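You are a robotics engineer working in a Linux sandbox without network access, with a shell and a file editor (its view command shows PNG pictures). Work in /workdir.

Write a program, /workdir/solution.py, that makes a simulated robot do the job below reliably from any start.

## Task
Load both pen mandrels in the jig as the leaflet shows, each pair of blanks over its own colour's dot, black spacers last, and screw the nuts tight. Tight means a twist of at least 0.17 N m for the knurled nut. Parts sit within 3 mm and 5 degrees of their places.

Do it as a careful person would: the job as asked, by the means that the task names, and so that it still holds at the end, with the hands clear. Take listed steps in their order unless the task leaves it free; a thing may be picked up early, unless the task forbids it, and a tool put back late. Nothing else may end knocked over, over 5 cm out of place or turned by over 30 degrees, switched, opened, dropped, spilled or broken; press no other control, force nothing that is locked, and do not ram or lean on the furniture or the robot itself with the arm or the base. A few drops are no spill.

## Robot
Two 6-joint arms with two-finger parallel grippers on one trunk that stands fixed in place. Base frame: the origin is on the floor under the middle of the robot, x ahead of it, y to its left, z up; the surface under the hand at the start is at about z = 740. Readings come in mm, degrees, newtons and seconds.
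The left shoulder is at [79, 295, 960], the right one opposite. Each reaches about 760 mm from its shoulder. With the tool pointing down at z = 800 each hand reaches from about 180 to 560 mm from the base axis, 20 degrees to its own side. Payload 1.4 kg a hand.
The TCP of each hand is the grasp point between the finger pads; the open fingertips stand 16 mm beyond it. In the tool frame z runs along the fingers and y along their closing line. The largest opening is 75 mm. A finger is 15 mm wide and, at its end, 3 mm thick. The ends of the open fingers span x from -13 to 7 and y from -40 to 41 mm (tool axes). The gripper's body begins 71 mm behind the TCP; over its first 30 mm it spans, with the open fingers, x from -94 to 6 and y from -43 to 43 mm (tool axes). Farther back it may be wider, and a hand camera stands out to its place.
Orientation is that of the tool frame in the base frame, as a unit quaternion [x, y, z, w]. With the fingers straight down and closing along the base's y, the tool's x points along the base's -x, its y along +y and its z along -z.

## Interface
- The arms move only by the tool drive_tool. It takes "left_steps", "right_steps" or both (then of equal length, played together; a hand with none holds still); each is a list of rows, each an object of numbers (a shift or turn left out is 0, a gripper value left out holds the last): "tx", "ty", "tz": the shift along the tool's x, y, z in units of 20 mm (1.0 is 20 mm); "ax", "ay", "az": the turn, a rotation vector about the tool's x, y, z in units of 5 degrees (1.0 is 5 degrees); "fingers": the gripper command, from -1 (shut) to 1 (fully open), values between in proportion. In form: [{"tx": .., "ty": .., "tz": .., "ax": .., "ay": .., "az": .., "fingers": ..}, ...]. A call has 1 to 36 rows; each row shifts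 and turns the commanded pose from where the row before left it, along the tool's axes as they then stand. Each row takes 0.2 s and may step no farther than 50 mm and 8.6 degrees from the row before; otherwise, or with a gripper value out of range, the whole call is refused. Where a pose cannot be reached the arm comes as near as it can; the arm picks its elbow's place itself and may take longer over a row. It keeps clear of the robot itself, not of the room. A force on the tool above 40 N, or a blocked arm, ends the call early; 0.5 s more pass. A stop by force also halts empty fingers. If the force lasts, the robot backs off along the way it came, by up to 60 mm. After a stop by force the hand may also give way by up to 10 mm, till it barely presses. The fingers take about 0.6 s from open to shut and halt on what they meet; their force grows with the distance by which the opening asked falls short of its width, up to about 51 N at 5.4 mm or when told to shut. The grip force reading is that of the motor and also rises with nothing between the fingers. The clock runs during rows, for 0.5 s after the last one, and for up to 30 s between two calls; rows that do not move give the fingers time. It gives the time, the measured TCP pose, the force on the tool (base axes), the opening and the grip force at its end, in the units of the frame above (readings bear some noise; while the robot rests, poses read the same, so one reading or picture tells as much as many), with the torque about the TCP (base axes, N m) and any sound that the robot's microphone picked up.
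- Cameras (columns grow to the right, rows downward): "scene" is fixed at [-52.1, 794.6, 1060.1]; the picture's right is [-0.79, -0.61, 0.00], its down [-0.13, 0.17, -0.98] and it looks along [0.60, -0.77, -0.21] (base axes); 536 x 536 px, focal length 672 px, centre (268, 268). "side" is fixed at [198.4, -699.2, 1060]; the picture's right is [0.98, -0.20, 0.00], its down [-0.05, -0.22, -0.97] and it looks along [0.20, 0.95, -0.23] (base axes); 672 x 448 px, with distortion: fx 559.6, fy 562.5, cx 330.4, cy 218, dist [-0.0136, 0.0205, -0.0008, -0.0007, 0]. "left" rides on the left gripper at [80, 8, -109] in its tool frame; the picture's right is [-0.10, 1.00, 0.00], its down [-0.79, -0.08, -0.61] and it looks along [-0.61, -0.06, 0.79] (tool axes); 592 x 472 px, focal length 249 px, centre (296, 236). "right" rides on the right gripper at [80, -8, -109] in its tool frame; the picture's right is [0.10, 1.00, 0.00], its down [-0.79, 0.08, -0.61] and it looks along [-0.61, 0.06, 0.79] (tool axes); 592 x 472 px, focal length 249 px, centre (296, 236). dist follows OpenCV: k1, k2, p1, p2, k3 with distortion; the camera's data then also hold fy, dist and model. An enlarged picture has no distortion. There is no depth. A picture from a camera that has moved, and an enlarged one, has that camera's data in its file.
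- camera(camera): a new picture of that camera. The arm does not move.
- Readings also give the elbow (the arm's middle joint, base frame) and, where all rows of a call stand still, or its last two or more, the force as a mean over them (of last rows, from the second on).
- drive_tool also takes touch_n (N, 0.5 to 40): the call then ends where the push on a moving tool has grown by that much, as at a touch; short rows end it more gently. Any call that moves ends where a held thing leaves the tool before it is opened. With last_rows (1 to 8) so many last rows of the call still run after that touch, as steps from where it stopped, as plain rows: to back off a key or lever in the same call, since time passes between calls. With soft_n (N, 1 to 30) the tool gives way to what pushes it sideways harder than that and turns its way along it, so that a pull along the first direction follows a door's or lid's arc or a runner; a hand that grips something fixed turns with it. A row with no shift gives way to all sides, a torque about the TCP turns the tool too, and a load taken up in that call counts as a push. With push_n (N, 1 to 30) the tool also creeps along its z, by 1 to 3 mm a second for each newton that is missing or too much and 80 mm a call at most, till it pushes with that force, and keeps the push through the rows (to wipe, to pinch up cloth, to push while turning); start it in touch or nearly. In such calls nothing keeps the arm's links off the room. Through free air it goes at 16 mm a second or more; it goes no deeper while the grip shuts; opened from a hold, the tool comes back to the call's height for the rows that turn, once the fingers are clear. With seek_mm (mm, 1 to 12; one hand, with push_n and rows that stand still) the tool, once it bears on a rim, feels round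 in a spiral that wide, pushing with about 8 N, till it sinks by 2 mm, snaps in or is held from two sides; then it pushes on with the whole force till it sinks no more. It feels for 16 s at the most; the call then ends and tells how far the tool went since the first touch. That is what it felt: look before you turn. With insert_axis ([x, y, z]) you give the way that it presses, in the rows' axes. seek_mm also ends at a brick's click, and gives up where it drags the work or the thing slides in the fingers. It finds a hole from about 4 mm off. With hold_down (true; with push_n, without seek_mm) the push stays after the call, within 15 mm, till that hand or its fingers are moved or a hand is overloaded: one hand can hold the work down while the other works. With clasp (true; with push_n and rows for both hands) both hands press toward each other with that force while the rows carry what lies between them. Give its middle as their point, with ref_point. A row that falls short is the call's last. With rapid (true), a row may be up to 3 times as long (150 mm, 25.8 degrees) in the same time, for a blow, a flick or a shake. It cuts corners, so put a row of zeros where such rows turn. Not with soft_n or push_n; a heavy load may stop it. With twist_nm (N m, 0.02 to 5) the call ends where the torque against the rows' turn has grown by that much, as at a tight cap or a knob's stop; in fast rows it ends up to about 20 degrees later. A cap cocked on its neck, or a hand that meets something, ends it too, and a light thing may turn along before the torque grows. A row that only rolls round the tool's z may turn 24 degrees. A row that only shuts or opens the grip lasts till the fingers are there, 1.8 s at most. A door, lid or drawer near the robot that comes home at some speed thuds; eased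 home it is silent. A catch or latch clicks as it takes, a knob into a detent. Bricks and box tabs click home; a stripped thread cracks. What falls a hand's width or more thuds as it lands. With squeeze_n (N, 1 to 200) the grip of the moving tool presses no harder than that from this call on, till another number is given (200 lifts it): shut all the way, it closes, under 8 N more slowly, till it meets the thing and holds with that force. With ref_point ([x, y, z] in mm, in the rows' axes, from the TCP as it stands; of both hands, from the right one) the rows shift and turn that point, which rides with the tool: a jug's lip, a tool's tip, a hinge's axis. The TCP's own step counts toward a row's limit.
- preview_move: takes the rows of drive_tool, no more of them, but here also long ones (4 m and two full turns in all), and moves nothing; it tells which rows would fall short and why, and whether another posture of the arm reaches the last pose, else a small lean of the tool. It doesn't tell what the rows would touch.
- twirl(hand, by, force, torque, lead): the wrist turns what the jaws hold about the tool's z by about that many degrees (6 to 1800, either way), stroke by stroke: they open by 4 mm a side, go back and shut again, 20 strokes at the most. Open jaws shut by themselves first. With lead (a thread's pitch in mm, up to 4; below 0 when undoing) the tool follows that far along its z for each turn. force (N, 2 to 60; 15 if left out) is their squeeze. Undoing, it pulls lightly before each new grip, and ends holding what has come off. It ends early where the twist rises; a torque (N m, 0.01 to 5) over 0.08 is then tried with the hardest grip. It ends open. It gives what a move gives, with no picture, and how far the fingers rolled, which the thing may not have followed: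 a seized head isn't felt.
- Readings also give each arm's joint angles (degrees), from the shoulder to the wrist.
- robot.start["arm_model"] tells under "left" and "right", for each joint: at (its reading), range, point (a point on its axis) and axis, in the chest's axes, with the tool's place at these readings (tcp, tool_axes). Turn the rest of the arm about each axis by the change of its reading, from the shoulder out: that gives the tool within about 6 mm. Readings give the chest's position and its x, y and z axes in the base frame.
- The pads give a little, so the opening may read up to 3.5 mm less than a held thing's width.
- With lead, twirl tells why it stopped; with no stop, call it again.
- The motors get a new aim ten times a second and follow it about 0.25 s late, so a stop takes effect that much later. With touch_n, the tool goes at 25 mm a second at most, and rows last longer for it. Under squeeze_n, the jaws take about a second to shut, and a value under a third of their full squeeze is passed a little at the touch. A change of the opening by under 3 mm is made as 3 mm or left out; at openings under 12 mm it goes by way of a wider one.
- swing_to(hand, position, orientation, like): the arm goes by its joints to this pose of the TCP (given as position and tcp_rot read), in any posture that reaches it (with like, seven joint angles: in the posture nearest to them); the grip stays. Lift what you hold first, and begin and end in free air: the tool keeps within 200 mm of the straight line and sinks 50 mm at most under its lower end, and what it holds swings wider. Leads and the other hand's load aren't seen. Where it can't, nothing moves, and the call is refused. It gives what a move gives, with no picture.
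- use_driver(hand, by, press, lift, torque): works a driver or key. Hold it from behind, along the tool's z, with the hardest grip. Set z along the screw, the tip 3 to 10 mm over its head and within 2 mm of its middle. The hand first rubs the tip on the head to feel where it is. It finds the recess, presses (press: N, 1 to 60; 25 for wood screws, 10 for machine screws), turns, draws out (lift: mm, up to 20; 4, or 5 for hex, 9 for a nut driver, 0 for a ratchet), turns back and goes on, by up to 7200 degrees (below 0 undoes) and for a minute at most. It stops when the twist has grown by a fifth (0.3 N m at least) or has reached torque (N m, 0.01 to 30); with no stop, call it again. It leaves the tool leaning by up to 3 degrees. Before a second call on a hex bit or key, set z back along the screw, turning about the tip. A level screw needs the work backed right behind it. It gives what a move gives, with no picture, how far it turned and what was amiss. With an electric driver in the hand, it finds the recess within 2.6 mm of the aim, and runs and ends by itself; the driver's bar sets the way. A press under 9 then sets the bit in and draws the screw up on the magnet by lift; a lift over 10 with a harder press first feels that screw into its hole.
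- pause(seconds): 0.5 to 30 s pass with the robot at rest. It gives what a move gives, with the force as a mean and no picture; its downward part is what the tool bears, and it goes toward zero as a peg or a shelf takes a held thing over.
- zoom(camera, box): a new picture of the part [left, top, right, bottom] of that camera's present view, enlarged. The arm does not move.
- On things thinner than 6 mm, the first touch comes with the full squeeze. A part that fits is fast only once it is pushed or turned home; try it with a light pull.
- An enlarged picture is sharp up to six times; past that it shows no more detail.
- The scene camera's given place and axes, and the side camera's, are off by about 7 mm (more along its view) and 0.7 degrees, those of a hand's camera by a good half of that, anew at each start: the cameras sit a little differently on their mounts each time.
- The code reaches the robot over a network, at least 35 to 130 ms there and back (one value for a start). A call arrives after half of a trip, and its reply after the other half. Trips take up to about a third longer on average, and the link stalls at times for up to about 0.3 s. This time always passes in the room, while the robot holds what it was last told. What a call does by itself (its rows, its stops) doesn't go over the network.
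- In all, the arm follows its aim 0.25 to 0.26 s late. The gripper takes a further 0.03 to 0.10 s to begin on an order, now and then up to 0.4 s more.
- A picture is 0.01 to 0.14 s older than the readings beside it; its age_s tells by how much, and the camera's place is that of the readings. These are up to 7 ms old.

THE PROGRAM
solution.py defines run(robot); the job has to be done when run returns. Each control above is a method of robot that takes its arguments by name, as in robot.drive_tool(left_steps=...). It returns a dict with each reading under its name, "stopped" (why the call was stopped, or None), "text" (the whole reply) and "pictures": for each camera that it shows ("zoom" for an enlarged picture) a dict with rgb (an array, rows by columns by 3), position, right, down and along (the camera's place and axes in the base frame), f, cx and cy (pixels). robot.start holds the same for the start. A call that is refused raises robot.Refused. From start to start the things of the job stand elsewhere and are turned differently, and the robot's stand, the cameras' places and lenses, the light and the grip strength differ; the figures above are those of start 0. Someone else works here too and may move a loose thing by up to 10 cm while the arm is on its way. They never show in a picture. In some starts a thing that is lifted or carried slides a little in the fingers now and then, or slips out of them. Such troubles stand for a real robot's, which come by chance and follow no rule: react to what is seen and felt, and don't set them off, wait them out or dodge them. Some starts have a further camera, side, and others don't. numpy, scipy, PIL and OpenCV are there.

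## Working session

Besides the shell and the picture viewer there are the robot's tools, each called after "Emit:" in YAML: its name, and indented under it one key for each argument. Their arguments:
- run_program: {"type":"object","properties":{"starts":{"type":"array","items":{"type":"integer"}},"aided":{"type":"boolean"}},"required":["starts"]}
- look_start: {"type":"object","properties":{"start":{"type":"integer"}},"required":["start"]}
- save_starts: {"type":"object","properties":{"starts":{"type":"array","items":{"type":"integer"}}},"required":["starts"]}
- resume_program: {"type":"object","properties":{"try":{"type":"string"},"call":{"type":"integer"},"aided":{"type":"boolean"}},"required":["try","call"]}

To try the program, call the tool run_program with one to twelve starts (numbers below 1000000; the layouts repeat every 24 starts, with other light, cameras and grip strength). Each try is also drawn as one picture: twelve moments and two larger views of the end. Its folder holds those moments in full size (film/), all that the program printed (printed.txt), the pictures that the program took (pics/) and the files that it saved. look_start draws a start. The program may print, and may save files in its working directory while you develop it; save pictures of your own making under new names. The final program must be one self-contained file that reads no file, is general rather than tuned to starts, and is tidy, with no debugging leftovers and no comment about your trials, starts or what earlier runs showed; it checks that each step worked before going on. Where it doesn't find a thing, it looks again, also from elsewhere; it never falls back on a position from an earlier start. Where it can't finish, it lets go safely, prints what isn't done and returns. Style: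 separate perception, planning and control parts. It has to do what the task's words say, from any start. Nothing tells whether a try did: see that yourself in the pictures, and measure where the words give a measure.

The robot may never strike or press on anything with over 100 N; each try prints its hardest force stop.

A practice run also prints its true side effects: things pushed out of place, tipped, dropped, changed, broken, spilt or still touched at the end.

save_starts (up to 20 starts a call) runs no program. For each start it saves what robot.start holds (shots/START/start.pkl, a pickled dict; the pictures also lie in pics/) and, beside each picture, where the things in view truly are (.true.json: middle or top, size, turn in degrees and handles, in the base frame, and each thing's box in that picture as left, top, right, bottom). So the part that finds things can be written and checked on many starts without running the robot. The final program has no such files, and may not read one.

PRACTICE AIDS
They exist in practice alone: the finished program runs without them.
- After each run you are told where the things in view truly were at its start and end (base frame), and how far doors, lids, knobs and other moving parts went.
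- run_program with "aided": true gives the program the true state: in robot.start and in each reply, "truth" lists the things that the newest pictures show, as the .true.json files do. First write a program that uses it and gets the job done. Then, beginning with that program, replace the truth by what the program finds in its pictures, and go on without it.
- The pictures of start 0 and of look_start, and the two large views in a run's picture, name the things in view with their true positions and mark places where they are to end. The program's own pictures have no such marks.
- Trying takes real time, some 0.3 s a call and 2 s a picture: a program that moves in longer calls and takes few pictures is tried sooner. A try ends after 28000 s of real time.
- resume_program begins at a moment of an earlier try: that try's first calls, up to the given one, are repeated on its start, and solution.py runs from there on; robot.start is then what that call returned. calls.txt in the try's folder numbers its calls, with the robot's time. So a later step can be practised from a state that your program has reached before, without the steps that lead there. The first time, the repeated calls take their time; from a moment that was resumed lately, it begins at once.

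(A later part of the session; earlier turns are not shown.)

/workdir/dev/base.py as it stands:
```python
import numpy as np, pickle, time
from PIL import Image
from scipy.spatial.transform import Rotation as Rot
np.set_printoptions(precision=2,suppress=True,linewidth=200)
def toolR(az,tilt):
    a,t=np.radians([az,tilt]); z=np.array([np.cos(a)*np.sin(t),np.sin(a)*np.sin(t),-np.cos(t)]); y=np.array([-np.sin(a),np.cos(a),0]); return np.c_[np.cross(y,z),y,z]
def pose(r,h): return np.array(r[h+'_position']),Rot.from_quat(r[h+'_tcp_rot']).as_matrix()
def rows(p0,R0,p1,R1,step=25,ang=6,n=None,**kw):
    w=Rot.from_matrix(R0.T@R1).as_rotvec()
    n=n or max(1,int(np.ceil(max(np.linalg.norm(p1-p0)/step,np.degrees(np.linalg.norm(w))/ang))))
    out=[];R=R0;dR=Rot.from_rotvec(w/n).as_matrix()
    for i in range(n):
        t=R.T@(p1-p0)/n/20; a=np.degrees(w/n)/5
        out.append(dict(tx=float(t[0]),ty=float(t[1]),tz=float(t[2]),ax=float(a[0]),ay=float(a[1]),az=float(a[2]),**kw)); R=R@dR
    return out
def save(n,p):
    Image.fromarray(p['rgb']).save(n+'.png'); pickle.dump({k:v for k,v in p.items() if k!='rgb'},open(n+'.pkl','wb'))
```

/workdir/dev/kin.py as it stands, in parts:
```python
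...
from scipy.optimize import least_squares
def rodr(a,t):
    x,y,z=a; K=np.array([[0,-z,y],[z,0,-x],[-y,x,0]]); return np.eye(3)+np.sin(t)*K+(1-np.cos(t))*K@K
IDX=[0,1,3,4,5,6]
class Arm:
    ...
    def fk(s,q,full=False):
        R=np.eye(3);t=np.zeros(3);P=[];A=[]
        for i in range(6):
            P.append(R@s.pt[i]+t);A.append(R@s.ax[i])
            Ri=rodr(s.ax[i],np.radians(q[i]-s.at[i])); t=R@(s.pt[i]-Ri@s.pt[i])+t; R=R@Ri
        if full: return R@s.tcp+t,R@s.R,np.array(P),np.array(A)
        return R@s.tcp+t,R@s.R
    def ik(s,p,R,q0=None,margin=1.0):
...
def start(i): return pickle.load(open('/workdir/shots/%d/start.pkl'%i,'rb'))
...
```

```bash
cd /workdir; d=$(ls -d runs/* | tail -1); echo $d; cat $d/printed.txt; ls $d $d/pics; head -5 $d/calls.txt
```

```text
runs/005_start0
t 0.8 real 0.18 [325.1 226.2 980.8] [ 0.23 -0.23 -0.57] [0.5, 0.0, -0.1] [13.6, 9.7, 0.0, 93.7, 76.3, 90.2, 13.0] None 74.9 0.0
time_s: 0.8
left_position: [325.1, 226.2, 980.8]
left_tcp_rot: [0.005, 1.0, 0.002, 0.002]
left_wrist_force: [0.5, 0.0, -0.1]
left_mean force: [-0.19, 0.37, 0.19]
left_torque: [0.0, -0.01, 0.01]
left_finger_gap: 74.9
left_gripper_force: 0.0
left_joint angles: [13.6, 9.7, 0.0, 93.7, 76.3, 90.2, 13.0]
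left_elbow: [122.9, 285.0, 1220.0]
right_position: [268.0, -22.6, 982.4]
right_tcp_rot: [-0.009, 1.0, 0.006, -0.004]
right_wrist_force: [-0.1, -0.3, -0.3]
right_mean force: [-0.25, 0.05, -0.16]
right_torque: [-0.02, 0.02, -0.01]
right_finger_gap: 74.9
right_gripper_force: 0.1
right_joint angles: [47.5, 23.0, 0.0, 76.4, 80.4, 89.2, 46.4]
right_elbow: [143.3, -209.2, 1203.1]
left joints allow a turn about the tool's z of: [140.0, -110.0]
chest position: [0.0, -0.1, 960.0]
chest axes: [[1.0, 0.0, 0.0], [0.0, 1.0, 0.0], [0.0, 0.0, 1.0]]
dict_keys(['stopped', 'text', 'time_s', 'left_position', 'left_tcp_rot', 'left_wrist_force', 'left_mean force', 'left_torque', 'left_finger_gap', 'left_gripper_force', 'left_joint angles', 'left_elbow', 'right_position', 'right_tcp_rot', 'right_wrist_force', 'right_mean force', 'right_torque', 'right_finger_gap', 'right_gripper_force', 'right_joint angles', 'right_elbow', "left joints allow a turn about the tool's z of", 'chest position', 'chest axes', 'pictures']) <class 'dict'> []
t 1.6 real 0.16 [325.1 226.2 980.8] [ 0.23 -0.23 -0.57] [-0.3, -0.8, -0.6] [13.6, 9.7, 0.0, 93.7, 76.3, 90.2, 13.0] None 74.9 0.0
t 2.4 real 0.17 [325.1 226.2 980.8] [ 0.23 -0.23 -0.57] [0.0, 0.1, -0.3] [13.6, 9.7, 0.0, 93.7, 76.3, 90.2, 13.0] None 74.9 0.1
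t 3.2 real 0.15 [325.1 226.2 980.8] [ 0.23 -0.23 -0.57] [-0.6, -0.9, 0.3] [13.6, 9.7, 0.0, 93.7, 76.3, 90.2, 13.0] None 74.9 0.1
t 4.0 real 0.16 [325.1 226.4 980.7] [ 0.23 -0.23 -0.57] [-0.5, 0.5, -0.4] [13.6, 9.7, 0.0, 93.7, 76.3, 90.2, 13.0] None 74.9 0.1
t 4.8 real 0.18 [325.1 226.4 980.7] [ 0.23 -0.23 -0.57] [-1.1, 0.8, -0.3] [13.6, 9.7, 0.0, 93.7, 76.3, 90.2, 13.0] None 74.9 0.0
t 5.6 real 0.17 [325.2 226.5 980.7] [ 0.23 -0.23 -0.57] [-2.2, 0.3, 0.2] [13.6, 9.8, 0.0, 93.7, 76.3, 90.2, 13.0] None 74.9 0.0
t 6.4 real 0.28 [325.3 226.8 980.7] [ 0.23 -0.23 -0.46] [-2.3, -0.3, -0.9] [13.5, 9.8, 0.0, 93.7, 76.3, 90.2, 13.0] None 74.9 0.1
t 7.2 real 0.17 [325.4 226.8 980.7] [ 0.23 -0.23 -0.46] [-2.5, 0.0, -0.7] [13.5, 9.8, 0.0, 93.7, 76.3, 90.2, 13.0] None 74.9 0.0
t 8.0 real 0.16 [326.6 226.6 980.7] [ 0.23 -0.23 -0.46] [-3.0, 1.6, -0.5] [13.5, 10.0, 0.0, 93.4, 76.3, 90.3, 13.0] None 74.9 0.2
t 8.8 real 0.17 [326.6 226.2 980.8] [ 0.23 -0.23 -0.57] [-2.0, 0.9, -0.8] [13.6, 10.0, 0.0, 93.4, 76.3, 90.2, 13.0] None 74.9 0.0
t 9.6 real 0.17 [326.7 226.3 980.8] [ 0.23 -0.23 -0.57] [-0.4, 1.5, -1.3] [13.6, 10.0, 0.0, 93.4, 76.3, 90.2, 13.0] None 74.9 0.0
t 10.3 real 0.17 [326.7 226.2 980.9] [ 0.23 -0.23 -0.57] [-1.7, -0.3, -0.1] [13.6, 10.0, 0.0, 93.4, 76.3, 90.2, 13.0] None 74.9 0.1
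t 11.1 real 0.18 [326.7 226.2 981. ] [ 0.23 -0.23 -0.57] [0.4, -1.2, 0.4] [13.6, 10.0, 0.0, 93.4, 76.3, 90.2, 13.0] None 74.9 0.0
t 11.9 real 0.21 [326.7 226.2 981. ] [ 0.23 -0.23 -0.57] [1.1, 0.1, 0.0] [13.6, 10.0, 0.0, 93.4, 76.3, 90.2, 13.0] None 74.9 0.0
t 12.7 real 0.16 [326.5 226.  981. ] [ 0.23 -0.46 -0.57] [0.8, 0.3, 0.2] [13.6, 10.0, 0.0, 93.4, 76.3, 90.2, 13.0] None 74.9 0.1
t 13.5 real 0.16 [326.5 226.3 981.1] [ 0.23 -0.46 -0.57] [0.9, 0.8, 0.4] [13.6, 10.0, 0.0, 93.4, 76.3, 90.2, 13.0] None 74.9 0.0
t 14.3 real 0.16 [326.8 226.7 980.9] [ 0.23 -0.34 -0.46] [0.8, -0.4, 0.7] [13.5, 10.0, 0.0, 93.4, 76.3, 90.3, 13.0] None 74.9 0.1
t 15.1 real 0.17 [326.8 226.9 980.9] [ 0.23 -0.34 -0.46] [2.3, -0.1, 1.1] [13.4, 10.0, 0.0, 93.4, 76.3, 90.3, 13.0] None 74.9 0.1
t 15.9 real 0.16 [326.9 227.6 980.9] [ 0.23 -0.23 -0.34] [0.8, -1.7, 1.1] [13.3, 10.0, 0.0, 93.4, 76.3, 90.3, 12.9] None 74.9 0.0
t 16.7 real 0.17 [326.9 227.9 980.9] [ 0.23 -0.23 -0.34] [0.6, -1.0, 1.1] [13.2, 10.0, 0.0, 93.4, 76.3, 90.3, 12.9] None 74.9 0.0
t 17.5 real 0.21 [327.3 228.9 980.9] [ 0.23 -0.23 -0.23] [0.0, -0.8, 0.6] [13.0, 10.0, 0.0, 93.4, 76.3, 90.3, 12.9] None 74.9 0.1
t 18.3 real 0.17 [327.3 228.9 980.8] [ 0.23 -0.23 -0.23] [1.8, -0.9, 0.7] [13.0, 10.0, 0.0, 93.5, 76.3, 90.3, 12.8] None 74.9 0.0
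t 19.1 real 0.17 [327.2 228.7 980.8] [ 0.23 -0.23 -0.23] [1.1, -0.9, 1.3] [13.1, 10.0, 0.0, 93.5, 76.3, 90.3, 12.9] None 74.9 0.2
t 19.9 real 0.17 [326.8 228.4 980.9] [ 0.23 -0.23 -0.34] [0.2, -0.4, -0.2] [13.1, 10.0, 0.0, 93.5, 76.3, 90.3, 12.9] None 74.9 0.0
t 20.7 real 0.17 [326.8 228.2 980.8] [ 0.23 -0.23 -0.34] [1.1, -0.3, -0.4] [13.2, 10.0, 0.0, 93.5, 76.3, 90.3, 12.9] None 74.9 0.1
t 21.6 real 0.18 [326.7 227.8 980.8] [ 0.23 -0.34 -0.34] [1.1, -0.4, -0.2] [13.3, 10.0, 0.0, 93.5, 76.3, 90.3, 12.9] None 74.9 0.1
t 22.4 real 0.16 [326.6 227.5 980.7] [ 0.23 -0.34 -0.34] [0.7, -0.3, -0.4] [13.4, 10.0, 0.0, 93.5, 76.3, 90.2, 12.9] None 74.9 0.0
t 23.2 real 0.20 [326.7 227.4 980.7] [ 0.23 -0.34 -0.34] [1.3, -0.4, 1.3] [13.4, 10.0, 0.0, 93.5, 76.3, 90.2, 12.9] None 74.9 0.1
t 24.0 real 0.16 [326.7 227.3 980.6] [ 0.23 -0.34 -0.46] [0.7, 0.2, 0.2] [13.4, 10.0, 0.0, 93.5, 76.2, 90.2, 12.9] None 74.9 0.1
t 24.8 real 0.16 [326.7 227.3 980.5] [ 0.23 -0.34 -0.46] [1.1, 0.4, 2.4] [13.4, 10.0, 0.0, 93.5, 76.2, 90.2, 12.9] None 74.9 0.2
t 25.6 real 0.16 [326.6 227.3 980.4] [ 0.23 -0.34 -0.46] [1.7, 0.4, 1.7] [13.4, 10.0, 0.0, 93.6, 76.2, 90.2, 12.9] None 74.9 0.1
t 26.4 real 0.16 [325.9 227.4 979.4] [ 0.23 -0.11 -0.46] [1.6, -1.0, 2.1] [13.4, 10.0, 0.0, 93.8, 76.1, 90.2, 12.9] None 74.9 0.0
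t 27.2 real 0.16 [326.4 227.2 978.9] [ 0.23 -0.23 -0.46] [2.4, -0.6, 0.9] [13.4, 10.0, 0.0, 93.9, 75.9, 90.2, 12.9] None 74.9 0.0
t 28.0 real 0.16 [326.3 227.4 979. ] [ 0.23 -0.23 -0.46] [0.9, -0.3, 1.2] [13.4, 10.0, 0.0, 94.0, 75.9, 90.2, 12.9] None 74.9 0.1
t 28.8 real 0.21 [326.1 227.4 979.1] [ 0.23 -0.23 -0.46] [1.6, -0.1, 1.1] [13.4, 10.0, 0.0, 94.0, 75.9, 90.2, 12.9] None 74.9 0.1
t 29.6 real 0.16 [326.  227.4 979.1] [ 0.23 -0.23 -0.46] [1.6, 0.3, 1.0] [13.4, 9.9, 0.0, 94.0, 75.9, 90.2, 12.9] None 74.9 0.1
t 30.4 real 0.16 [325.9 227.5 979.1] [ 0.23 -0.23 -0.46] [1.0, -0.3, 0.2] [13.4, 10.0, 0.0, 94.0, 76.0, 90.2, 12.9] None 74.9 0.1
t 31.2 real 0.16 [325.6 227.3 978.9] [ 0.23 -0.11 -0.46] [0.8, 0.5, -0.5] [13.4, 9.9, 0.0, 94.0, 76.0, 90.2, 12.9] None 74.9 0.0
t 32.0 real 0.17 [325.5 227.2 979. ] [ 0.23 -0.11 -0.46] [0.1, 0.0, 0.3] [13.4, 10.0, 0.0, 94.0, 76.1, 90.2, 12.9] None 74.9 0.1
t 33.2 real 0.24 [322.5 227.9 930. ] [ 0.23 -0.23 -0.46] [0.6, -0.6, 1.9] [13.4, 10.2, 0.0, 104.8, 64.7, 90.2, 12.9] None 74.9 0.0
t 34.4 real 0.27 [326.4 227.  928.7] [ 0.   -1.15 -0.46] [0.7, -0.3, 1.3] [13.4, 10.3, 0.0, 104.9, 63.7, 90.2, 12.9] None 74.9 0.1
t 35.6 real 0.24 [327.5 226.7 972.4] [ 0.23 -0.34 -0.46] [-0.6, 0.9, -1.3] [13.4, 10.2, 0.0, 95.1, 74.4, 90.2, 12.9] None 74.9 0.0
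t 36.8 real 0.22 [323.3 227.8 973.4] [ 0.46  0.69 -0.46] [-1.2, -0.6, -1.1] [13.4, 10.2, 0.0, 95.1, 75.5, 90.2, 12.9] None 74.9 0.2
t 39.4 real 0.49 [326.6 330.8 902. ] [-11.72 -41.67 -25.57] [2.4, 1.1, 1.0] [-20.0, -18.4, 0.0, 143.9, 23.2, 59.1, -37.9] None 74.9 0.1
t 40.7 real 0.31 [332.3 329.3 905.9] [-11.76 -43.71 -27.56] [1.8, 0.9, 0.7] [-20.0, -18.6, 0.0, 144.0, 21.7, 57.6, -39.2] None 74.9 0.1
0.5373165607452393
0.5589196681976318
t 42.4 real 0.26 [332.3 329.2 906.1] [-11.88 -43.85 -27.69] [1.8, 0.1, 0.2] [-20.2, -18.6, 0.0, 144.0, 21.7, 57.3, -39.5] None 14.8 0.1
left hand would fall short: row 1 (row 1: the arm is stretched; short by 71.0 mm and 0.0 degrees; no clear posture reaches the last pose from here)
runs/005_start0:
a.pkl
a.png
b.pkl
b.png
c.pkl
c.png
calls.txt
film
film.png
pics
printed.txt
solution.py

runs/005_start0/pics:
000_left.json
000_left.png
000_right.json
000_right.png
000_scene.json
000_scene.png
000_side.json
000_side.png
054_zoom.json
054_zoom.png
055_left.json
055_left.png
057_zoom.json
057_zoom.png
1 0.8 s drive_tool
2 1.6 s drive_tool
3 2.4 s drive_tool
4 3.2 s drive_tool
5 4.0 s drive_tool
```

```bash
cd /workdir; cat > dev/mont.py <<'E'
import sys,glob
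from PIL import Image, ImageDraw
cols=int(sys.argv[1]); w=int(sys.argv[2]); fs=sys.argv[3:]
ims=[Image.open(f).convert('RGB') for f in fs]
ims=[i.resize((w,round(i.size[1]*w/i.size[0])),Image.LANCZOS) for i in ims]
h=max(i.size[1] for i in ims); n=(len(ims)+cols-1)//cols
m=Image.new('RGB',(w*cols,h*n))
for k,i in enumerate(ims):
    ImageDraw.Draw(i).text((3,3),fs[k].split('/')[-1],fill=(0,255,0)); m.paste(i,((k%cols)*w,(k//cols)*h))
m.save('/tmp/a.png')
E
cd runs/005_start0; python3 ../../dev/mont.py 3 592 a.png b.png c.png
```

```text
(no output)
```

View /tmp/a.png

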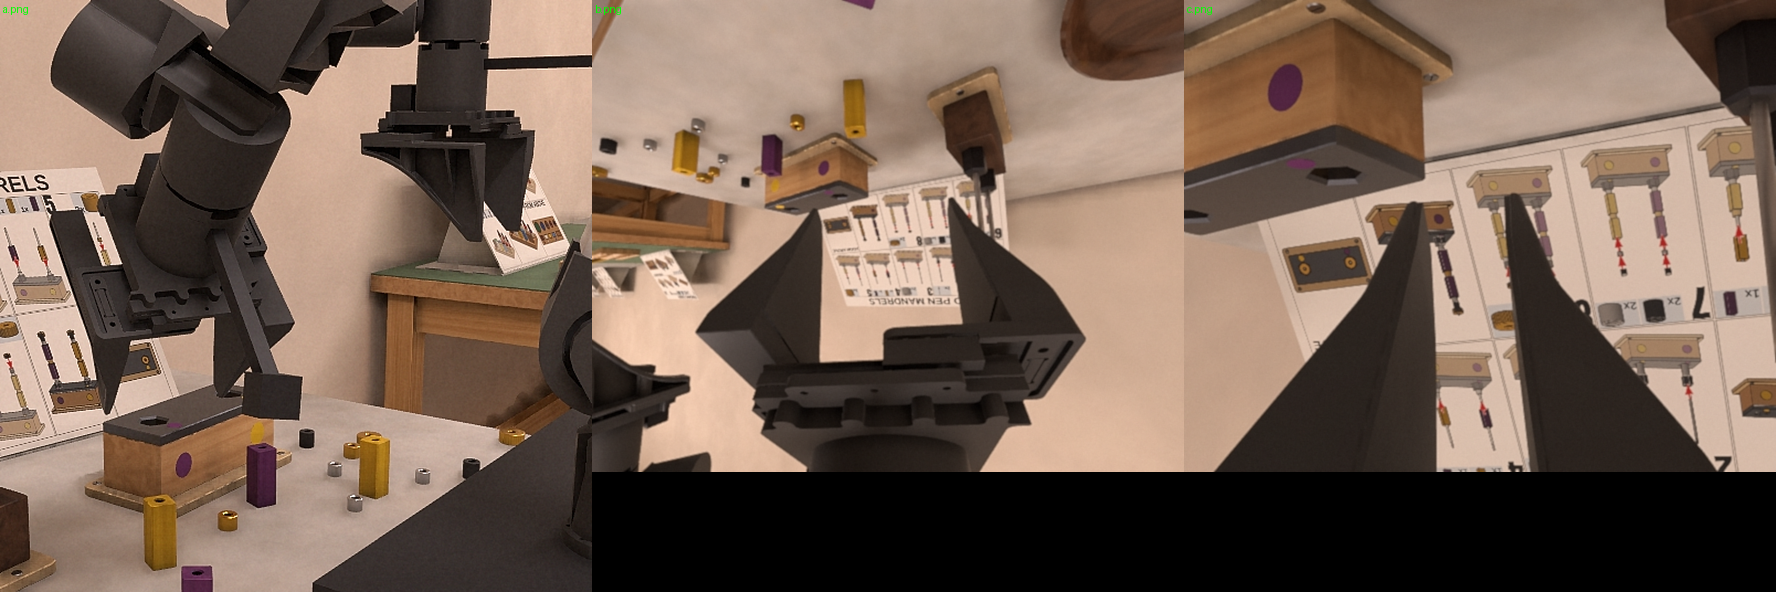

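```bash
cd /workdir; python3 - <<'E'
k=open('dev/kin.py').read()
body=k[k.index('def rodr'):k.index('def toolR')]
open('dev/base.py','a').write(body)
E
cat dev/base.py > solution.py; cat >> solution.py <<'E'
def run(robot):
    r=robot.start; A=Arm(r['arm_model']['right']); h='right'
    cmd=list(pose(r,h)); log=[]
    def mv(p,R,n=None,wait=0,tag='',**k):
        rs=rows(cmd[0],cmd[1],p,R,n=n)+[{}]*wait
        r=robot.drive_tool(right_steps=rs,**k); cmd[0],cmd[1]=p,R
        log.append(dict(tag=tag,cmd=(p,R),n=len(rs),r={k:v for k,v in r.items() if k.startswith(h) or k in('time_s','stopped')}))
    q0,_=A.ik(np.array([400,-150,950.]),toolR(24,45))
    mv(*A.fk(q0),tag='go')
    for i in range(4): mv(*cmd,tag='rest')
    for j in range(6):
        q=q0.copy()
        for s in [.4]*9+[-.4]*18+[.4]*9:
            q[j]+=s; mv(*A.fk(q),tag='j%d'%j)
        for s in (8,-8):
            q[j]+=s; mv(*A.fk(q),tag='big%d'%j)
            for i in range(4): mv(*cmd,tag='rest%d'%j)
    pickle.dump(log,open('log.pkl','wb'))
E
```

```text
(no output)
```

Emit:
run_program:
  starts: [0]

```text
start 0: the program ran to its end; ended at 231 s after 281 calls; force stops 0; side effects: none; picture: runs/006_start0/film.png
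truly, at the start (base frame, mm): pen mandrel middle [486.0, 350.0, 871.0], turned -90.0 degrees; steel bushing middle [390.0, 17.0, 745.0], turned -148.0 degrees; purple pen blank middle [404.0, 116.0, 765.0], turned -113.0 degrees; brass bushing middle [403.0, -38.0, 746.0], turned -87.0 degrees; purple pen blank middle [300.0, 341.0, 765.0], turned -142.0 degrees; steel bushing middle [318.0, -14.0, 745.0], turned 45.0 degrees; black spacer middle [289.0, -52.0, 748.0], turned -99.0 degrees; pen mandrel middle [554.0, 350.0, 871.0], turned -90.0 degrees; steel bushing middle [366.0, -24.0, 745.0], turned 74.0 degrees; yellow pen blank middle [395.0, 262.0, 765.0], turned 150.0 degrees; brass bushing middle [395.0, 177.0, 746.0], turned -77.0 degrees; yellow pen blank middle [338.0, 39.0, 765.0], turned -7.0 degrees; steel bushing middle [334.0, 80.0, 745.0], turned -108.0 degrees; black spacer middle [454.0, -39.0, 748.0], turned -95.0 degrees; knurled nut middle [298.0, -175.0, 745.0], turned 119.0 degrees; knurled nut middle [407.0, -80.0, 745.0], turned -141.0 degrees
truly, at the end (base frame, mm): pen mandrel middle [486.0, 350.0, 871.0], turned -90.0 degrees; steel bushing middle [390.0, 17.0, 745.0], turned -148.0 degrees; purple pen blank middle [404.0, 116.0, 765.0], turned -113.0 degrees; brass bushing middle [403.0, -38.0, 746.0], turned -87.0 degrees; purple pen blank middle [300.0, 341.0, 765.0], turned -142.0 degrees; steel bushing middle [318.0, -14.0, 745.0], turned 45.0 degrees; black spacer middle [289.0, -52.0, 748.0], turned -99.0 degrees; pen mandrel middle [554.0, 350.0, 871.0], turned -90.0 degrees; steel bushing middle [366.0, -24.0, 745.0], turned 74.0 degrees; yellow pen blank middle [395.0, 262.0, 765.0], turned 150.0 degrees; brass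 bushing middle [395.0, 177.0, 746.0], turned -77.0 degrees; yellow pen blank middle [338.0, 39.0, 765.0], turned -7.0 degrees; steel bushing middle [334.0, 80.0, 745.0], turned -108.0 degrees; black spacer middle [454.0, -39.0, 748.0], turned -95.0 degrees; knurled nut middle [298.0, -175.0, 745.0], turned 119.0 degrees; knurled nut middle [407.0, -80.0, 745.0], turned -141.0 degrees
```

```bash
cd /workdir; d=$(ls -d runs/* | tail -1); cat > /tmp/r.py <<'E'
import sys; sys.path.insert(0,'dev')
from kin import *
np.set_printoptions(precision=2,suppress=True,linewidth=200)
log=pickle.load(open(sys.argv[1]+'/log.pkl','rb')); A=Arm(start(0)['arm_model']['right'])
q=None;rowsd=[]
for l in log:
    r=l['r']; qm=np.array(r['right_joint angles'])[IDX]; qc,_=A.ik(*l['cmd'],qm)
    pp,RR,P,Ax=A.fk(qm,True); J=np.vstack([np.cross(Ax,(pp-P)/1000).T,Ax.T]); tau=J.T@np.r_[r['right_wrist_force'],r['right_torque']]
    rowsd.append((l['tag'],qc,qm,tau,pp-r['right_position'],r['time_s']))
for j in range(6):
    sel=[x for x in rowsd if x[0]=='j%d'%j]
    print('joint',j,sel[0][2]); 
    print(' cmd',np.array([x[1][j]-sel[-1][1][j] for x in sel])[::1].round(1).tolist())
    print(' mea',np.array([x[2][j]-sel[-1][1][j] for x in sel])[::1].round(1).tolist())
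    e=np.array([x[1][j]-x[2][j] for x in sel]); t=np.array([x[3][j] for x in sel]); print(' kp',np.polyfit(np.radians(e),t,1), 'tau range',t.min(),t.max())
    print(' big',[(round(x[1][j]-x[2][j],2),round(x[3][j],2)) for x in rowsd if x[0] in('big%d'%j,'rest%d'%j)].__repr__().replace('np.float64',''))
print(np.abs([x[4] for x in rowsd]).max(0))
E
python3 /tmp/r.py $d
```

```text
joint 0 [ 24.3  -5.3 125.5  16.   90.7   0.4]
 cmd [0.4, 0.8, 1.2, 1.6, 2.0, 2.4, 2.8, 3.2, 3.6, 3.2, 2.8, 2.4, 2.0, 1.6, 1.2, 0.8, 0.4, 0.0, -0.4, -0.8, -1.2, -1.6, -2.0, -2.4, -2.8, -3.2, -3.6, -3.2, -2.8, -2.4, -2.0, -1.6, -1.2, -0.8, -0.4, 0.0]
 mea [0.5, 0.6, 0.7, 1.4, 1.5, 2.1, 2.5, 3.0, 3.2, 3.3, 3.0, 3.0, 2.4, 2.0, 1.8, 1.5, 0.8, 0.5, 0.2, -0.3, -0.7, -1.1, -1.5, -1.9, -2.2, -2.6, -3.1, -3.0, -2.8, -2.8, -2.3, -1.9, -1.7, -1.0, -0.9, -0.1]
 kp [-18.08  -0.02] tau range -0.35312603501390644 0.5617915342918424
 big [((0.45), (-0.69)), ((0.45), (-0.44)), ((0.45), (-0.06)), ((0.45), (-0.23)), ((0.35), (0.12)), ((-0.14), (-0.06)), ((-0.15), (0.05)), ((-0.15), (-0.25)), ((-0.15), (0.39)), ((-0.15), (0.19))]
joint 1 [ 23.9  -5.5 126.1  15.5  90.2   0.2]
 cmd [0.4, 0.8, 1.2, 1.6, 2.0, 2.4, 2.8, 3.2, 3.6, 3.2, 2.8, 2.4, 2.0, 1.6, 1.2, 0.8, 0.4, 0.0, -0.4, -0.8, -1.2, -1.6, -2.0, -2.4, -2.8, -3.2, -3.6, -3.2, -2.8, -2.4, -2.0, -1.6, -1.2, -0.8, -0.4, 0.0]
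 mea [0.9, 0.9, 0.9, 1.0, 1.2, 1.7, 1.8, 2.2, 2.9, 2.9, 2.9, 2.9, 2.8, 2.8, 2.8, 2.2, 1.7, 1.4, 1.2, 0.7, 0.2, -0.2, -0.8, -0.8, -1.3, -2.0, -2.1, -2.1, -2.1, -2.1, -2.1, -2.1, -2.0, -1.5, -0.9, -0.8]
 kp [-8.29 -0.11] tau range -0.625165945985951 0.4557076081287128
 big [((0.75), (-0.12)), ((0.75), (-0.2)), ((0.65), (-0.2)), ((0.65), (-0.54)), ((0.65), (-0.35)), ((-0.65), (-0.08)), ((-0.65), (0.07)), ((-0.65), (-0.21)), ((-0.55), (0.07)), ((-0.55), (0.11))]
joint 2 [ 23.8  -5.8 126.3  15.3  90.1   0.1]
 cmd [0.4, 0.8, 1.2, 1.6, 2.0, 2.4, 2.8, 3.2, 3.6, 3.2, 2.8, 2.4, 2.0, 1.6, 1.2, 0.8, 0.4, -0.0, -0.4, -0.8, -1.2, -1.6, -2.0, -2.4, -2.8, -3.2, -3.6, -3.2, -2.8, -2.4, -2.0, -1.6, -1.2, -0.8, -0.4, 0.0]
 mea [-0.3, -0.2, 0.4, 0.5, 0.8, 1.4, 1.8, 2.1, 2.7, 2.7, 2.7, 2.7, 2.6, 2.6, 2.6, 1.5, 1.5, 1.2, 0.7, 0.5, -0.1, -0.4, -0.8, -1.2, -1.7, -2.1, -2.5, -2.5, -2.5, -2.5, -2.4, -2.4, -2.1, -1.6, -1.3, -1.1]
 kp [-33.97   0.02] tau range -0.9666476294115132 1.1401306139378746
 big [((0.75), (-0.71)), ((0.75), (0.12)), ((0.75), (-0.11)), ((0.65), (-0.27)), ((0.65), (-0.81)), ((-1.15), (0.65)), ((-1.15), (1.1)), ((-1.05), (0.55)), ((-1.05), (0.58)), ((-1.05), (0.71))]
joint 3 [ 23.8  -5.9 127.6  15.2  90.1   0. ]
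 cmd [0.4, 0.8, 1.2, 1.6, 2.0, 2.4, 2.8, 3.2, 3.6, 3.2, 2.8, 2.4, 2.0, 1.6, 1.2, 0.8, 0.4, 0.0, -0.4, -0.8, -1.2, -1.6, -2.0, -2.4, -2.8, -3.2, -3.6, -3.2, -2.8, -2.4, -2.0, -1.6, -1.2, -0.8, -0.4, 0.0]
 mea [0.4, 0.4, 0.4, 0.4, 0.6, 0.7, 1.4, 2.0, 2.3, 2.4, 2.4, 2.4, 2.4, 2.4, 1.9, 1.8, 1.5, 1.0, 0.6, 0.3, -0.1, -0.6, -1.0, -1.4, -1.6, -2.0, -2.4, -2.6, -2.6, -2.6, -2.5, -2.5, -2.5, -2.2, -2.0, -1.6]
 kp [-2.58  0.24] tau range -0.056203318198608736 0.619187259178103
 big [((1.69), (0.18)), ((1.09), (-0.05)), ((1.09), (0.04)), ((1.09), (0.1)), ((1.09), (0.06)), ((-1.21), (0.35)), ((-1.11), (0.2)), ((-1.01), (-0.03)), ((-1.01), (0.04)), ((-1.01), (0.02))]
joint 4 [ 23.8  -5.9 126.9  15.8  90.1   0. ]
 cmd [0.4, 0.8, 1.2, 1.6, 2.0, 2.4, 2.8, 3.2, 3.6, 3.2, 2.8, 2.4, 2.0, 1.6, 1.2, 0.8, 0.4, -0.0, -0.4, -0.8, -1.2, -1.6, -2.0, -2.4, -2.8, -3.2, -3.6, -3.2, -2.8, -2.4, -2.0, -1.6, -1.2, -0.8, -0.4, 0.0]
 mea [0.3, 0.4, 0.4, 0.8, 1.1, 1.8, 2.0, 2.4, 2.6, 2.9, 2.9, 2.7, 2.7, 2.5, 1.8, 1.8, 1.2, 1.1, 0.5, -0.1, -0.2, -0.7, -1.2, -1.3, -1.7, -2.1, -2.4, -2.5, -2.5, -2.4, -2.4, -2.1, -2.0, -1.9, -0.9, -0.7]
 kp [-1.36  0.02] tau range -0.1857926416236842 0.21187393690445178
 big [((1.53), (-0.01)), ((0.73), (-0.04)), ((0.73), (-0.07)), ((0.73), (0.05)), ((0.73), (-0.07)), ((-1.57), (0.09)), ((-0.77), (-0.02)), ((-0.77), (0.11)), ((-0.77), (0.09)), ((-0.77), (-0.03))]
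joint 5 [ 23.7  -5.9 126.7  15.2  90.3   0. ]
 cmd [0.4, 0.8, 1.2, 1.6, 2.0, 2.4, 2.8, 3.2, 3.6, 3.2, 2.8, 2.4, 2.0, 1.6, 1.2, 0.8, 0.4, 0.0, -0.4, -0.8, -1.2, -1.6, -2.0, -2.4, -2.8, -3.2, -3.6, -3.2, -2.8, -2.4, -2.0, -1.6, -1.2, -0.8, -0.4, 0.0]
 mea [0.2, 0.3, 0.3, 0.7, 1.1, 1.6, 2.0, 2.6, 2.7, 2.7, 2.7, 2.6, 2.6, 2.4, 2.1, 1.9, 1.5, 0.9, 0.5, 0.3, -0.1, -0.7, -1.1, -1.3, -1.7, -2.1, -2.6, -2.7, -2.7, -2.6, -2.6, -2.4, -2.0, -1.6, -1.0, -1.0]
 kp [-1.83 -0.  ] tau range -0.06966466260433726 0.07604136457134159
 big [((1.62), (-0.02)), ((0.82), (-0.03)), ((0.82), (-0.06)), ((0.82), (-0.02)), ((0.82), (0.0)), ((-1.57), (-0.01)), ((-0.68), (0.05)), ((-0.68), (0.01)), ((-0.68), (0.0)), ((-0.68), (0.09))]
[0.51 0.58 0.77]
```

```bash
cd /workdir; cat >> dev/base.py <<'E'
def jac(A,q):
    p,R,P,Ax=A.fk(q,True); return p,R,np.vstack([np.cross(Ax,p-P).T*np.pi/180,Ax.T])
E
cat dev/base.py > solution.py; cat >> solution.py <<'E'
def run(robot):
    r=robot.start; A=Arm(r['arm_model']['right']); h='right'
    cmd=list(pose(r,h)); log=[]
    def seq(qs,tag,wait=0,**info):
        rs=[]
        for q in qs:
            p,R=A.fk(q); rs+=rows(cmd[0],cmd[1],p,R); cmd[0],cmd[1]=p,R
        r=robot.drive_tool(right_steps=rs+[{}]*wait)
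        log.append(dict(tag=tag,qs=qs,info=info,r={k:v for k,v in r.items() if k.startswith(h) or k in('time_s','stopped')}))
        return A.ik(*pose(r,h),qs[-1])[0],np.array(r['right_joint angles'])[IDX]
    q0,_=A.ik(np.array([450,-100,980.]),toolR(27,45))
    q,qm=seq([q0],'go',3); q,qm=seq([qm],'go',3)
    D=[.4,.8,.9,1.1,.8,.8]
    for j in range(5):
        for hold in (0,1):
          for x in ((0,.3,.6,.9,1.3,1.8) if hold==0 else (0,.2,.4,.7)):
            for s in (1,1,-1,-1):
                a=qm.copy(); a[j]+=s*(D[j]+x)
                q,qm=seq([a]+[a]*hold+[qm],'p',j=j,x=x,s=s,hold=hold)
    rng=np.random.default_rng(0)
    for k in range(24):
        t=q0+rng.uniform(-1,1,6); amp=[1.0,1.5,2.2][k%3]
        qs=[t+(-1)**i*np.array(D)*a for i,a in enumerate(np.linspace(amp*1.5,.7,10))]+[t]
        seq(qs,'dither',amp=amp)
    pickle.dump(log,open('log.pkl','wb'))
E
```

```text
(no output)
```

Emit:
run_program:
  starts: [0]

```text
start 0: the program ran to its end; ended at 359 s after 226 calls; force stops 0; side effects: none; picture: runs/007_start0/film.png
truly, at the start (base frame, mm): pen mandrel middle [486.0, 350.0, 871.0], turned -90.0 degrees; steel bushing middle [390.0, 17.0, 745.0], turned -148.0 degrees; purple pen blank middle [404.0, 116.0, 765.0], turned -113.0 degrees; brass bushing middle [403.0, -38.0, 746.0], turned -87.0 degrees; purple pen blank middle [300.0, 341.0, 765.0], turned -142.0 degrees; steel bushing middle [318.0, -14.0, 745.0], turned 45.0 degrees; black spacer middle [289.0, -52.0, 748.0], turned -99.0 degrees; pen mandrel middle [554.0, 350.0, 871.0], turned -90.0 degrees; steel bushing middle [366.0, -24.0, 745.0], turned 74.0 degrees; yellow pen blank middle [395.0, 262.0, 765.0], turned 150.0 degrees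; brass bushing middle [395.0, 177.0, 746.0], turned -77.0 degrees; yellow pen blank middle [338.0, 39.0, 765.0], turned -7.0 degrees; steel bushing middle [334.0, 80.0, 745.0], turned -108.0 degrees; black spacer middle [454.0, -39.0, 748.0], turned -95.0 degrees; knurled nut middle [298.0, -175.0, 745.0], turned 119.0 degrees; knurled nut middle [407.0, -80.0, 745.0], turned -141.0 degrees
truly, at the end (base frame, mm): pen mandrel middle [486.0, 350.0, 871.0], turned -90.0 degrees; steel bushing middle [390.0, 17.0, 745.0], turned -148.0 degrees; purple pen blank middle [404.0, 116.0, 765.0], turned -113.0 degrees; brass bushing middle [403.0, -38.0, 746.0], turned -87.0 degrees; purple pen blank middle [300.0, 341.0, 765.0], turned -142.0 degrees; steel bushing middle [318.0, -14.0, 745.0], turned 45.0 degrees; black spacer middle [289.0, -52.0, 748.0], turned -99.0 degrees; pen mandrel middle [554.0, 350.0, 871.0], turned -90.0 degrees; steel bushing middle [366.0, -24.0, 745.0], turned 74.0 degrees; yellow pen blank middle [395.0, 262.0, 765.0], turned 150.0 degrees; brass bushing middle [395.0, 177.0, 746.0], turned -77.0 degrees; yellow pen blank middle [338.0, 39.0, 765.0], turned -7.0 degrees; steel bushing middle [334.0, 80.0, 745.0], turned -108.0 degrees; black spacer middle [454.0, -39.0, 748.0], turned -95.0 degrees; knurled nut middle [298.0, -175.0, 745.0], turned 119.0 degrees; knurled nut middle [407.0, -80.0, 745.0], turned -141.0 degrees
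```

```bash
cd /workdir; d=$(ls -d runs/* | tail -1); cat > /tmp/r.py <<'E'
import sys; sys.path.insert(0,'dev')
from base import *
log=pickle.load(open(sys.argv[1]+'/log.pkl','rb')); A=Arm(pickle.load(open('shots/0/start.pkl','rb'))['arm_model']['right'])
res={}
for a,b in zip(log,log[1:]):
    if b['tag']=='p':
        i=b['info']; j=i['j']; qa=np.array(a['r']['right_joint angles'])[IDX]; qb=np.array(b['r']['right_joint angles'])[IDX]
        _,_,J=jac(A,qa); dp=np.array(b['r']['right_position'])-a['r']['right_position']
        res.setdefault((j,i['hold'],i['x']),[]).append('%5.2f/%4.1f(%.1f)'%(i['s']*(dp@J[:3,j])/(J[:3,j]@J[:3,j]),i['s']*(qb-qa)[j],np.linalg.norm(dp)))
for k,v in res.items(): print(k,*v)
for amp in (1,1.5,2.2):
    e=np.array([np.r_[np.array(l['r']['right_joint angles'])[IDX]-l['qs'][-1],l['r']['right_position']-A.fk(l['qs'][-1])[0]] for l in log if l['tag']=='dither' and l['info']['amp']==amp])
    print(amp,e.mean(0),e.std(0))
E
python3 /tmp/r.py $d
```

```text
(0, 0, 0)  0.05/ 0.0(0.4)  0.00/ 0.0(0.0) -0.01/-0.0(0.1) -0.01/-0.0(0.1)
(0, 0, 0.3)  0.00/ 0.0(0.1)  0.00/ 0.0(0.0)  0.04/-0.0(0.3)  0.01/-0.0(0.1)
(0, 0, 0.6)  0.06/ 0.0(0.5)  0.00/ 0.1(0.0) -0.03/-0.0(0.2)  0.01/-0.0(0.1)
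(0, 0, 0.9)  0.21/ 0.2(1.6)  0.20/ 0.2(1.5)  0.08/ 0.1(0.6)  0.06/ 0.1(0.4)
(0, 0, 1.3)  0.44/ 0.5(3.4)  0.38/ 0.3(2.9)  0.51/ 0.5(3.9)  0.33/ 0.3(2.5)
(0, 0, 1.8)  0.50/ 0.5(3.8)  0.58/ 0.6(4.4)  0.46/ 0.5(3.5)  0.46/ 0.4(3.5)
(0, 1, 0)  0.00/ 0.0(0.0)  0.01/ 0.0(0.1) -0.04/-0.0(0.3)  0.06/-0.0(0.4)
(0, 1, 0.2)  0.08/ 0.0(0.6)  0.05/ 0.1(0.5) -0.06/-0.0(0.4)  0.01/-0.0(0.1)
(0, 1, 0.4)  0.08/ 0.1(0.7)  0.11/ 0.1(0.9)  0.10/ 0.1(0.9)  0.04/-0.0(0.3)
(0, 1, 0.7)  0.52/ 0.5(4.0)  0.47/ 0.5(3.6)  0.19/ 0.3(1.5)  0.30/ 0.2(2.3)
(1, 0, 0)  0.01/ 0.0(0.1)  0.00/ 0.0(0.0)  0.00/-0.0(0.1) -0.00/-0.0(0.1)
(1, 0, 0.3)  0.01/ 0.0(0.4)  0.00/ 0.0(0.3)  0.01/-0.0(0.1) -0.01/-0.0(0.1)
(1, 0, 0.6)  0.01/ 0.0(0.1)  0.01/ 0.0(0.2)  0.03/-0.0(0.4)  0.00/-0.0(0.3)
(1, 0, 0.9)  0.03/ 0.0(0.2) -0.00/ 0.0(0.2)  0.01/-0.0(0.4) -0.00/ 0.1(0.4)
(1, 0, 1.3)  0.01/ 0.1(0.2)  0.03/ 0.0(0.2)  0.03/-0.0(0.5)  0.00/-0.0(0.1)
(1, 0, 1.8)  0.68/ 0.6(5.0)  0.29/ 0.3(2.1)  0.30/ 0.3(2.2)  0.16/ 0.1(1.2)
(1, 1, 0)  0.01/ 0.0(0.3) -0.00/ 0.0(0.2)  0.01/-0.0(0.2) -0.00/ 0.1(0.4)
(1, 1, 0.2)  0.01/ 0.1(0.2)  0.01/ 0.0(0.1)  0.01/ 0.1(0.1)  0.00/-0.0(0.2)
(1, 1, 0.4)  0.01/ 0.1(0.5)  0.01/ 0.0(0.1)  0.01/ 0.1(0.5)  0.00/-0.0(0.2)
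(1, 1, 0.7)  0.12/ 0.2(1.1)  0.14/ 0.1(1.0)  0.01/-0.0(0.2)  0.00/-0.0(0.3)
(2, 0, 0)  0.07/ 0.1(0.6)  0.07/ 0.1(0.6) -0.01/-0.0(0.2)  0.01/-0.0(0.5)
(2, 0, 0.3)  0.09/ 0.0(0.9)  0.01/ 0.0(0.2)  0.01/-0.0(0.1) -0.00/-0.0(0.4)
(2, 0, 0.6)  0.17/ 0.2(1.4)  0.10/ 0.1(1.0)  0.01/-0.0(0.3) -0.00/-0.0(0.0)
(2, 0, 0.9)  0.30/ 0.3(2.4)  0.19/ 0.2(1.6)  0.05/ 0.1(0.7)  0.04/-0.0(0.4)
(2, 0, 1.3)  0.45/ 0.4(3.6)  0.47/ 0.5(3.8)  0.00/-0.0(0.3)  0.00/-0.0(0.1)
(2, 0, 1.8)  0.95/ 1.0(7.6)  0.96/ 0.9(7.6)  0.72/ 0.7(5.7)  0.70/ 0.7(5.6)
(2, 1, 0)  0.30/ 0.3(2.4)  0.01/ 0.0(0.1)  0.01/-0.0(0.2)  0.01/-0.0(0.1)
(2, 1, 0.2)  0.35/ 0.3(2.8)  0.29/ 0.3(2.3)  0.01/-0.0(0.3)  0.01/-0.0(0.6)
(2, 1, 0.4)  0.09/ 0.1(0.7)  0.30/ 0.3(2.4)  0.03/ 0.1(0.3)  0.25/ 0.2(2.0)
(2, 1, 0.7)  0.38/ 0.4(3.1)  0.52/ 0.5(4.2)  0.30/ 0.3(2.4)  0.31/ 0.3(2.5)
(3, 0, 0) -0.01/ 0.0(0.4) -0.00/ 0.0(0.4) -0.01/-0.0(0.1) -0.00/-0.0(0.0)
(3, 0, 0.3)  0.05/ 0.1(0.2)  0.00/ 0.0(0.0) -0.00/-0.0(0.0) -0.00/-0.0(0.0)
(3, 0, 0.6)  0.02/ 0.0(0.2)  0.01/ 0.0(0.1)  0.01/-0.0(0.1) -0.01/-0.0(0.1)
(3, 0, 0.9)  0.34/ 0.3(1.4)  0.11/ 0.1(0.5)  0.03/-0.0(0.1)  0.01/-0.0(0.1)
(3, 0, 1.3)  0.67/ 0.6(2.9)  0.33/ 0.3(1.5)  0.09/-0.0(0.4)  0.01/-0.0(0.1)
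(3, 0, 1.8)  0.71/ 0.7(3.0)  0.89/ 0.8(3.8)  0.50/ 0.4(2.1)  0.39/ 0.4(1.8)
(3, 1, 0)  0.10/ 0.1(0.5)  0.04/ 0.0(0.6) -0.00/-0.0(0.0)  0.01/-0.0(0.1)
(3, 1, 0.2)  0.28/ 0.3(1.2)  0.46/ 0.5(2.0) -0.00/-0.0(0.0)  0.01/-0.0(0.1)
(3, 1, 0.4)  0.47/ 0.4(2.0)  0.42/ 0.5(1.8)  0.22/ 0.3(1.1)  0.23/ 0.2(1.0)
(3, 1, 0.7)  0.35/ 0.3(1.5)  0.40/ 0.4(1.7)  0.17/ 0.1(0.8)  0.11/ 0.2(0.5)
(4, 0, 0)  0.00/ 0.1(0.0)  0.00/ 0.0(0.0) -0.08/ 0.1(0.2)  0.12/-0.0(0.4)
(4, 0, 0.3)  0.05/ 0.1(0.1)  0.00/ 0.0(0.0) -0.08/ 0.1(0.2)  0.15/-0.0(0.4)
(4, 0, 0.6)  0.08/ 0.1(0.2)  0.05/ 0.1(0.1)  0.05/-0.0(0.1)  0.02/-0.0(0.1)
(4, 0, 0.9)  0.23/ 0.2(0.7)  0.11/ 0.1(0.3)  0.08/ 0.3(0.2)  0.23/ 0.2(0.7)
(4, 0, 1.3)  0.35/ 0.4(1.0)  0.20/ 0.3(0.6)  0.43/ 0.3(1.3)  0.25/ 0.3(0.7)
(4, 0, 1.8)  0.60/ 0.5(1.7)  0.40/ 0.4(1.2)  0.54/ 0.6(1.6)  0.54/ 0.4(1.6)
(4, 1, 0) -0.12/ 0.0(0.4)  0.00/ 0.0(0.0)  0.08/ 0.1(0.2)  0.05/-0.0(0.2)
(4, 1, 0.2)  0.00/ 0.1(0.0) -0.00/ 0.0(0.1)  0.05/ 0.1(0.1)  0.11/-0.0(0.3)
(4, 1, 0.4)  0.23/ 0.2(0.7)  0.20/ 0.2(0.6)  0.05/-0.0(0.1)  0.11/ 0.1(0.3)
(4, 1, 0.7)  0.20/ 0.2(0.6)  0.25/ 0.2(0.7)  0.15/ 0.3(0.5)  0.19/ 0.3(0.6)
1 [ 0.11  0.21  0.13  0.25  0.05 -0.04 -1.53  0.07 -3.01] [0.15 0.38 0.31 0.17 0.15 0.1  0.73 1.01 3.44]
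1.5 [ 0.08  0.21  0.02  0.24  0.02 -0.05 -1.23  0.16 -2.25] [0.04 0.09 0.12 0.12 0.07 0.09 0.35 0.14 0.69]
2.2 [ 0.11  0.18  0.03  0.27  0.01 -0.07 -1.39  0.18 -2.17] [0.06 0.07 0.13 0.09 0.07 0.1  0.45 0.32 1.11]
```

```bash
cd /workdir; cat >> dev/base.py <<'E'
DB=np.array([.4,.8,.9,1.1,.8,.8])
def proj(c,X):
    d=np.asarray(X,float)-c['position']; z=d@c['along']
    return np.stack([c['cx']+c['f']*(d@c['right'])/z,c['cy']+c['f']*(d@c['down'])/z],-1)
class Hand:
    def __init__(s,robot,h):
        s.robot,s.h=robot,h; s.r=robot.start; s.A=Arm(s.r['arm_model'][h]); s.cmd=list(pose(s.r,h))
        p,R=s.cmd; c=s.r['pictures'][h]; s.cam=(R.T@(c['position']-p),R.T@np.c_[c['right'],c['down'],c['along']]); s.f=c['f']; s.n=0
    @property
    def q(s): return np.array(s.r[s.h+'_joint angles'])[IDX]
    @property
    def pose(s): return pose(s.r,s.h)
    def send(s,rs,**k):
        for i in range(0,len(rs),36):
            s.r=s.robot.drive_tool(**{s.h+'_steps':rs[i:i+36]},**k)
            if s.r['stopped']: print('STOP',s.r['stopped']); break
    def path(s,poses,wait=0,step=25,extra={},**k):
        rs=[]
        for p,R in poses: rs+=rows(*s.cmd,p,R,step=step,**extra); s.cmd=[p,R]
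        s.send(rs+[{}]*wait,**k)
    def go(s,p,R,dither=False,wait=2):
        p=np.array(p,float); q,e=s.A.ik(p,R,s.q)
        if e>.1: print('unreach',p,e); return False
        ps=[(p,R)]
        if dither: ps+=[s.A.fk(q+(-1)**i*DB*a) for i,a in enumerate(np.linspace(2.25,.7,10))]+[(p,R)]
        s.path(ps,wait); return True
    def grip(s,mm,**k): s.send([{'fingers':max(-1,min(1,mm/37.5-1))}],**k)
    def view(s):
        p,R=s.pose; C=R@s.cam[1]; return dict(position=p+R@s.cam[0],right=C[:,0],down=C[:,1],along=C[:,2],f=s.f,cx=296,cy=236)
    def shot(s,name,X=None,z=1,uv=None):
        if z==1: r=s.robot.camera(camera=s.h); p=r['pictures'][s.h]
        else:
            u,v=proj(s.view(),X) if uv is None else uv; w,h=296/z,236/z; u=np.clip(u,w,592-w); v=np.clip(v,h,472-h)
            r=s.robot.zoom(camera=s.h,box=[int(u-w),int(v-h),int(u-w)+int(2*w),int(v-h)+int(2*h)]); p=r['pictures']['zoom']
        p=dict(p,hand=s.h,q=s.q,pose=s.pose,truth=r.get('truth'),gap=s.r[s.h+'_finger_gap']); save(name,p); return p
E
cat dev/base.py > solution.py; cat >> solution.py <<'E'
def run(robot):
    L,R=Hand(robot,'left'),Hand(robot,'right')
    L.go([430,350,1020],toolR(0,50)); L.go([470,350,990],toolR(0,50))
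    L.shot('tip1'); L.shot('tip2',[486,350,982],3);  L.shot('tip3',[486,350,982],6)
    L.go([430,350,900],toolR(0,50)); L.go([460,350,850],toolR(0,50));L.shot('col2',[486,350,803],3)
    L.go([380,300,900],toolR(0,20)); L.go([410,262,830],toolR(0,0)); L.shot('blank',[395,262,790],4)
    L.go([420,177,830],toolR(0,0)); L.shot('brass',[395,177,752],5)
    L.go([420,177,900],toolR(0,0)); L.go([500,150,870],toolR(-20,20)); L.shot('jig1');L.shot('jig2',[495,150,795],3)
    L.go([380,200,950],toolR(-20,40))
    R.go([310,-175,800],toolR(0,0)); R.shot('nut',[298,-175,751],4)
    R.go([300,-52,830],toolR(0,0)); R.go([300,-52,790],toolR(0,0)); R.shot('spacer',[289,-52,756],4); R.shot('steel',[318,-14,751],4)
    R.go([300,-52,900],toolR(0,0))
    L.go([420,100,950],toolR(-30,45)); L.grip(13)
    R.go([370,0,960],toolR(60,50)); R.shot('side1'); R.shot('side2',[420,100,950],3); R.shot('side3',[420-116,100+67,970],3)
E
cat > dev/last.sh <<'E'
#!/bin/bash
ls -d /workdir/runs/* | sort -V | tail -1
E
chmod +x dev/last.sh
```

```text
(no output)
```

Emit:
run_program:
  starts: [0]
  aided: true

```text
start 0: the program ran to its end; ended at 38 s after 31 calls; force stops 0; side effects: none; picture: runs/008_start0/film.png
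truly, at the start (base frame, mm): pen mandrel middle [486.0, 350.0, 871.0], turned -90.0 degrees; steel bushing middle [390.0, 17.0, 745.0], turned -148.0 degrees; purple pen blank middle [404.0, 116.0, 765.0], turned -113.0 degrees; brass bushing middle [403.0, -38.0, 746.0], turned -87.0 degrees; purple pen blank middle [300.0, 341.0, 765.0], turned -142.0 degrees; steel bushing middle [318.0, -14.0, 745.0], turned 45.0 degrees; black spacer middle [289.0, -52.0, 748.0], turned -99.0 degrees; pen mandrel middle [554.0, 350.0, 871.0], turned -90.0 degrees; steel bushing middle [366.0, -24.0, 745.0], turned 74.0 degrees; yellow pen blank middle [395.0, 262.0, 765.0], turned 150.0 degrees; brass bushing middle [395.0, 177.0, 746.0], turned -77.0 degrees; yellow pen blank middle [338.0, 39.0, 765.0], turned -7.0 degrees; steel bushing middle [334.0, 80.0, 745.0], turned -108.0 degrees; black spacer middle [454.0, -39.0, 748.0], turned -95.0 degrees; knurled nut middle [298.0, -175.0, 745.0], turned 119.0 degrees; knurled nut middle [407.0, -80.0, 745.0], turned -141.0 degrees
truly, at the end (base frame, mm): pen mandrel middle [486.0, 350.0, 871.0], turned -90.0 degrees; steel bushing middle [390.0, 17.0, 745.0], turned -148.0 degrees; purple pen blank middle [404.0, 116.0, 765.0], turned -113.0 degrees; brass bushing middle [403.0, -38.0, 746.0], turned -87.0 degrees; purple pen blank middle [300.0, 341.0, 765.0], turned -142.0 degrees; steel bushing middle [318.0, -14.0, 745.0], turned 45.0 degrees; black spacer middle [289.0, -52.0, 748.0], turned -99.0 degrees; pen mandrel middle [554.0, 350.0, 871.0], turned -90.0 degrees; steel bushing middle [366.0, -24.0, 745.0], turned 74.0 degrees; yellow pen blank middle [395.0, 262.0, 765.0], turned 150.0 degrees; brass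 bushing middle [395.0, 177.0, 746.0], turned -77.0 degrees; yellow pen blank middle [338.0, 39.0, 765.0], turned -7.0 degrees; steel bushing middle [334.0, 80.0, 745.0], turned -108.0 degrees; black spacer middle [454.0, -39.0, 748.0], turned -95.0 degrees; knurled nut middle [298.0, -175.0, 745.0], turned 119.0 degrees; knurled nut middle [407.0, -80.0, 745.0], turned -141.0 degrees
```

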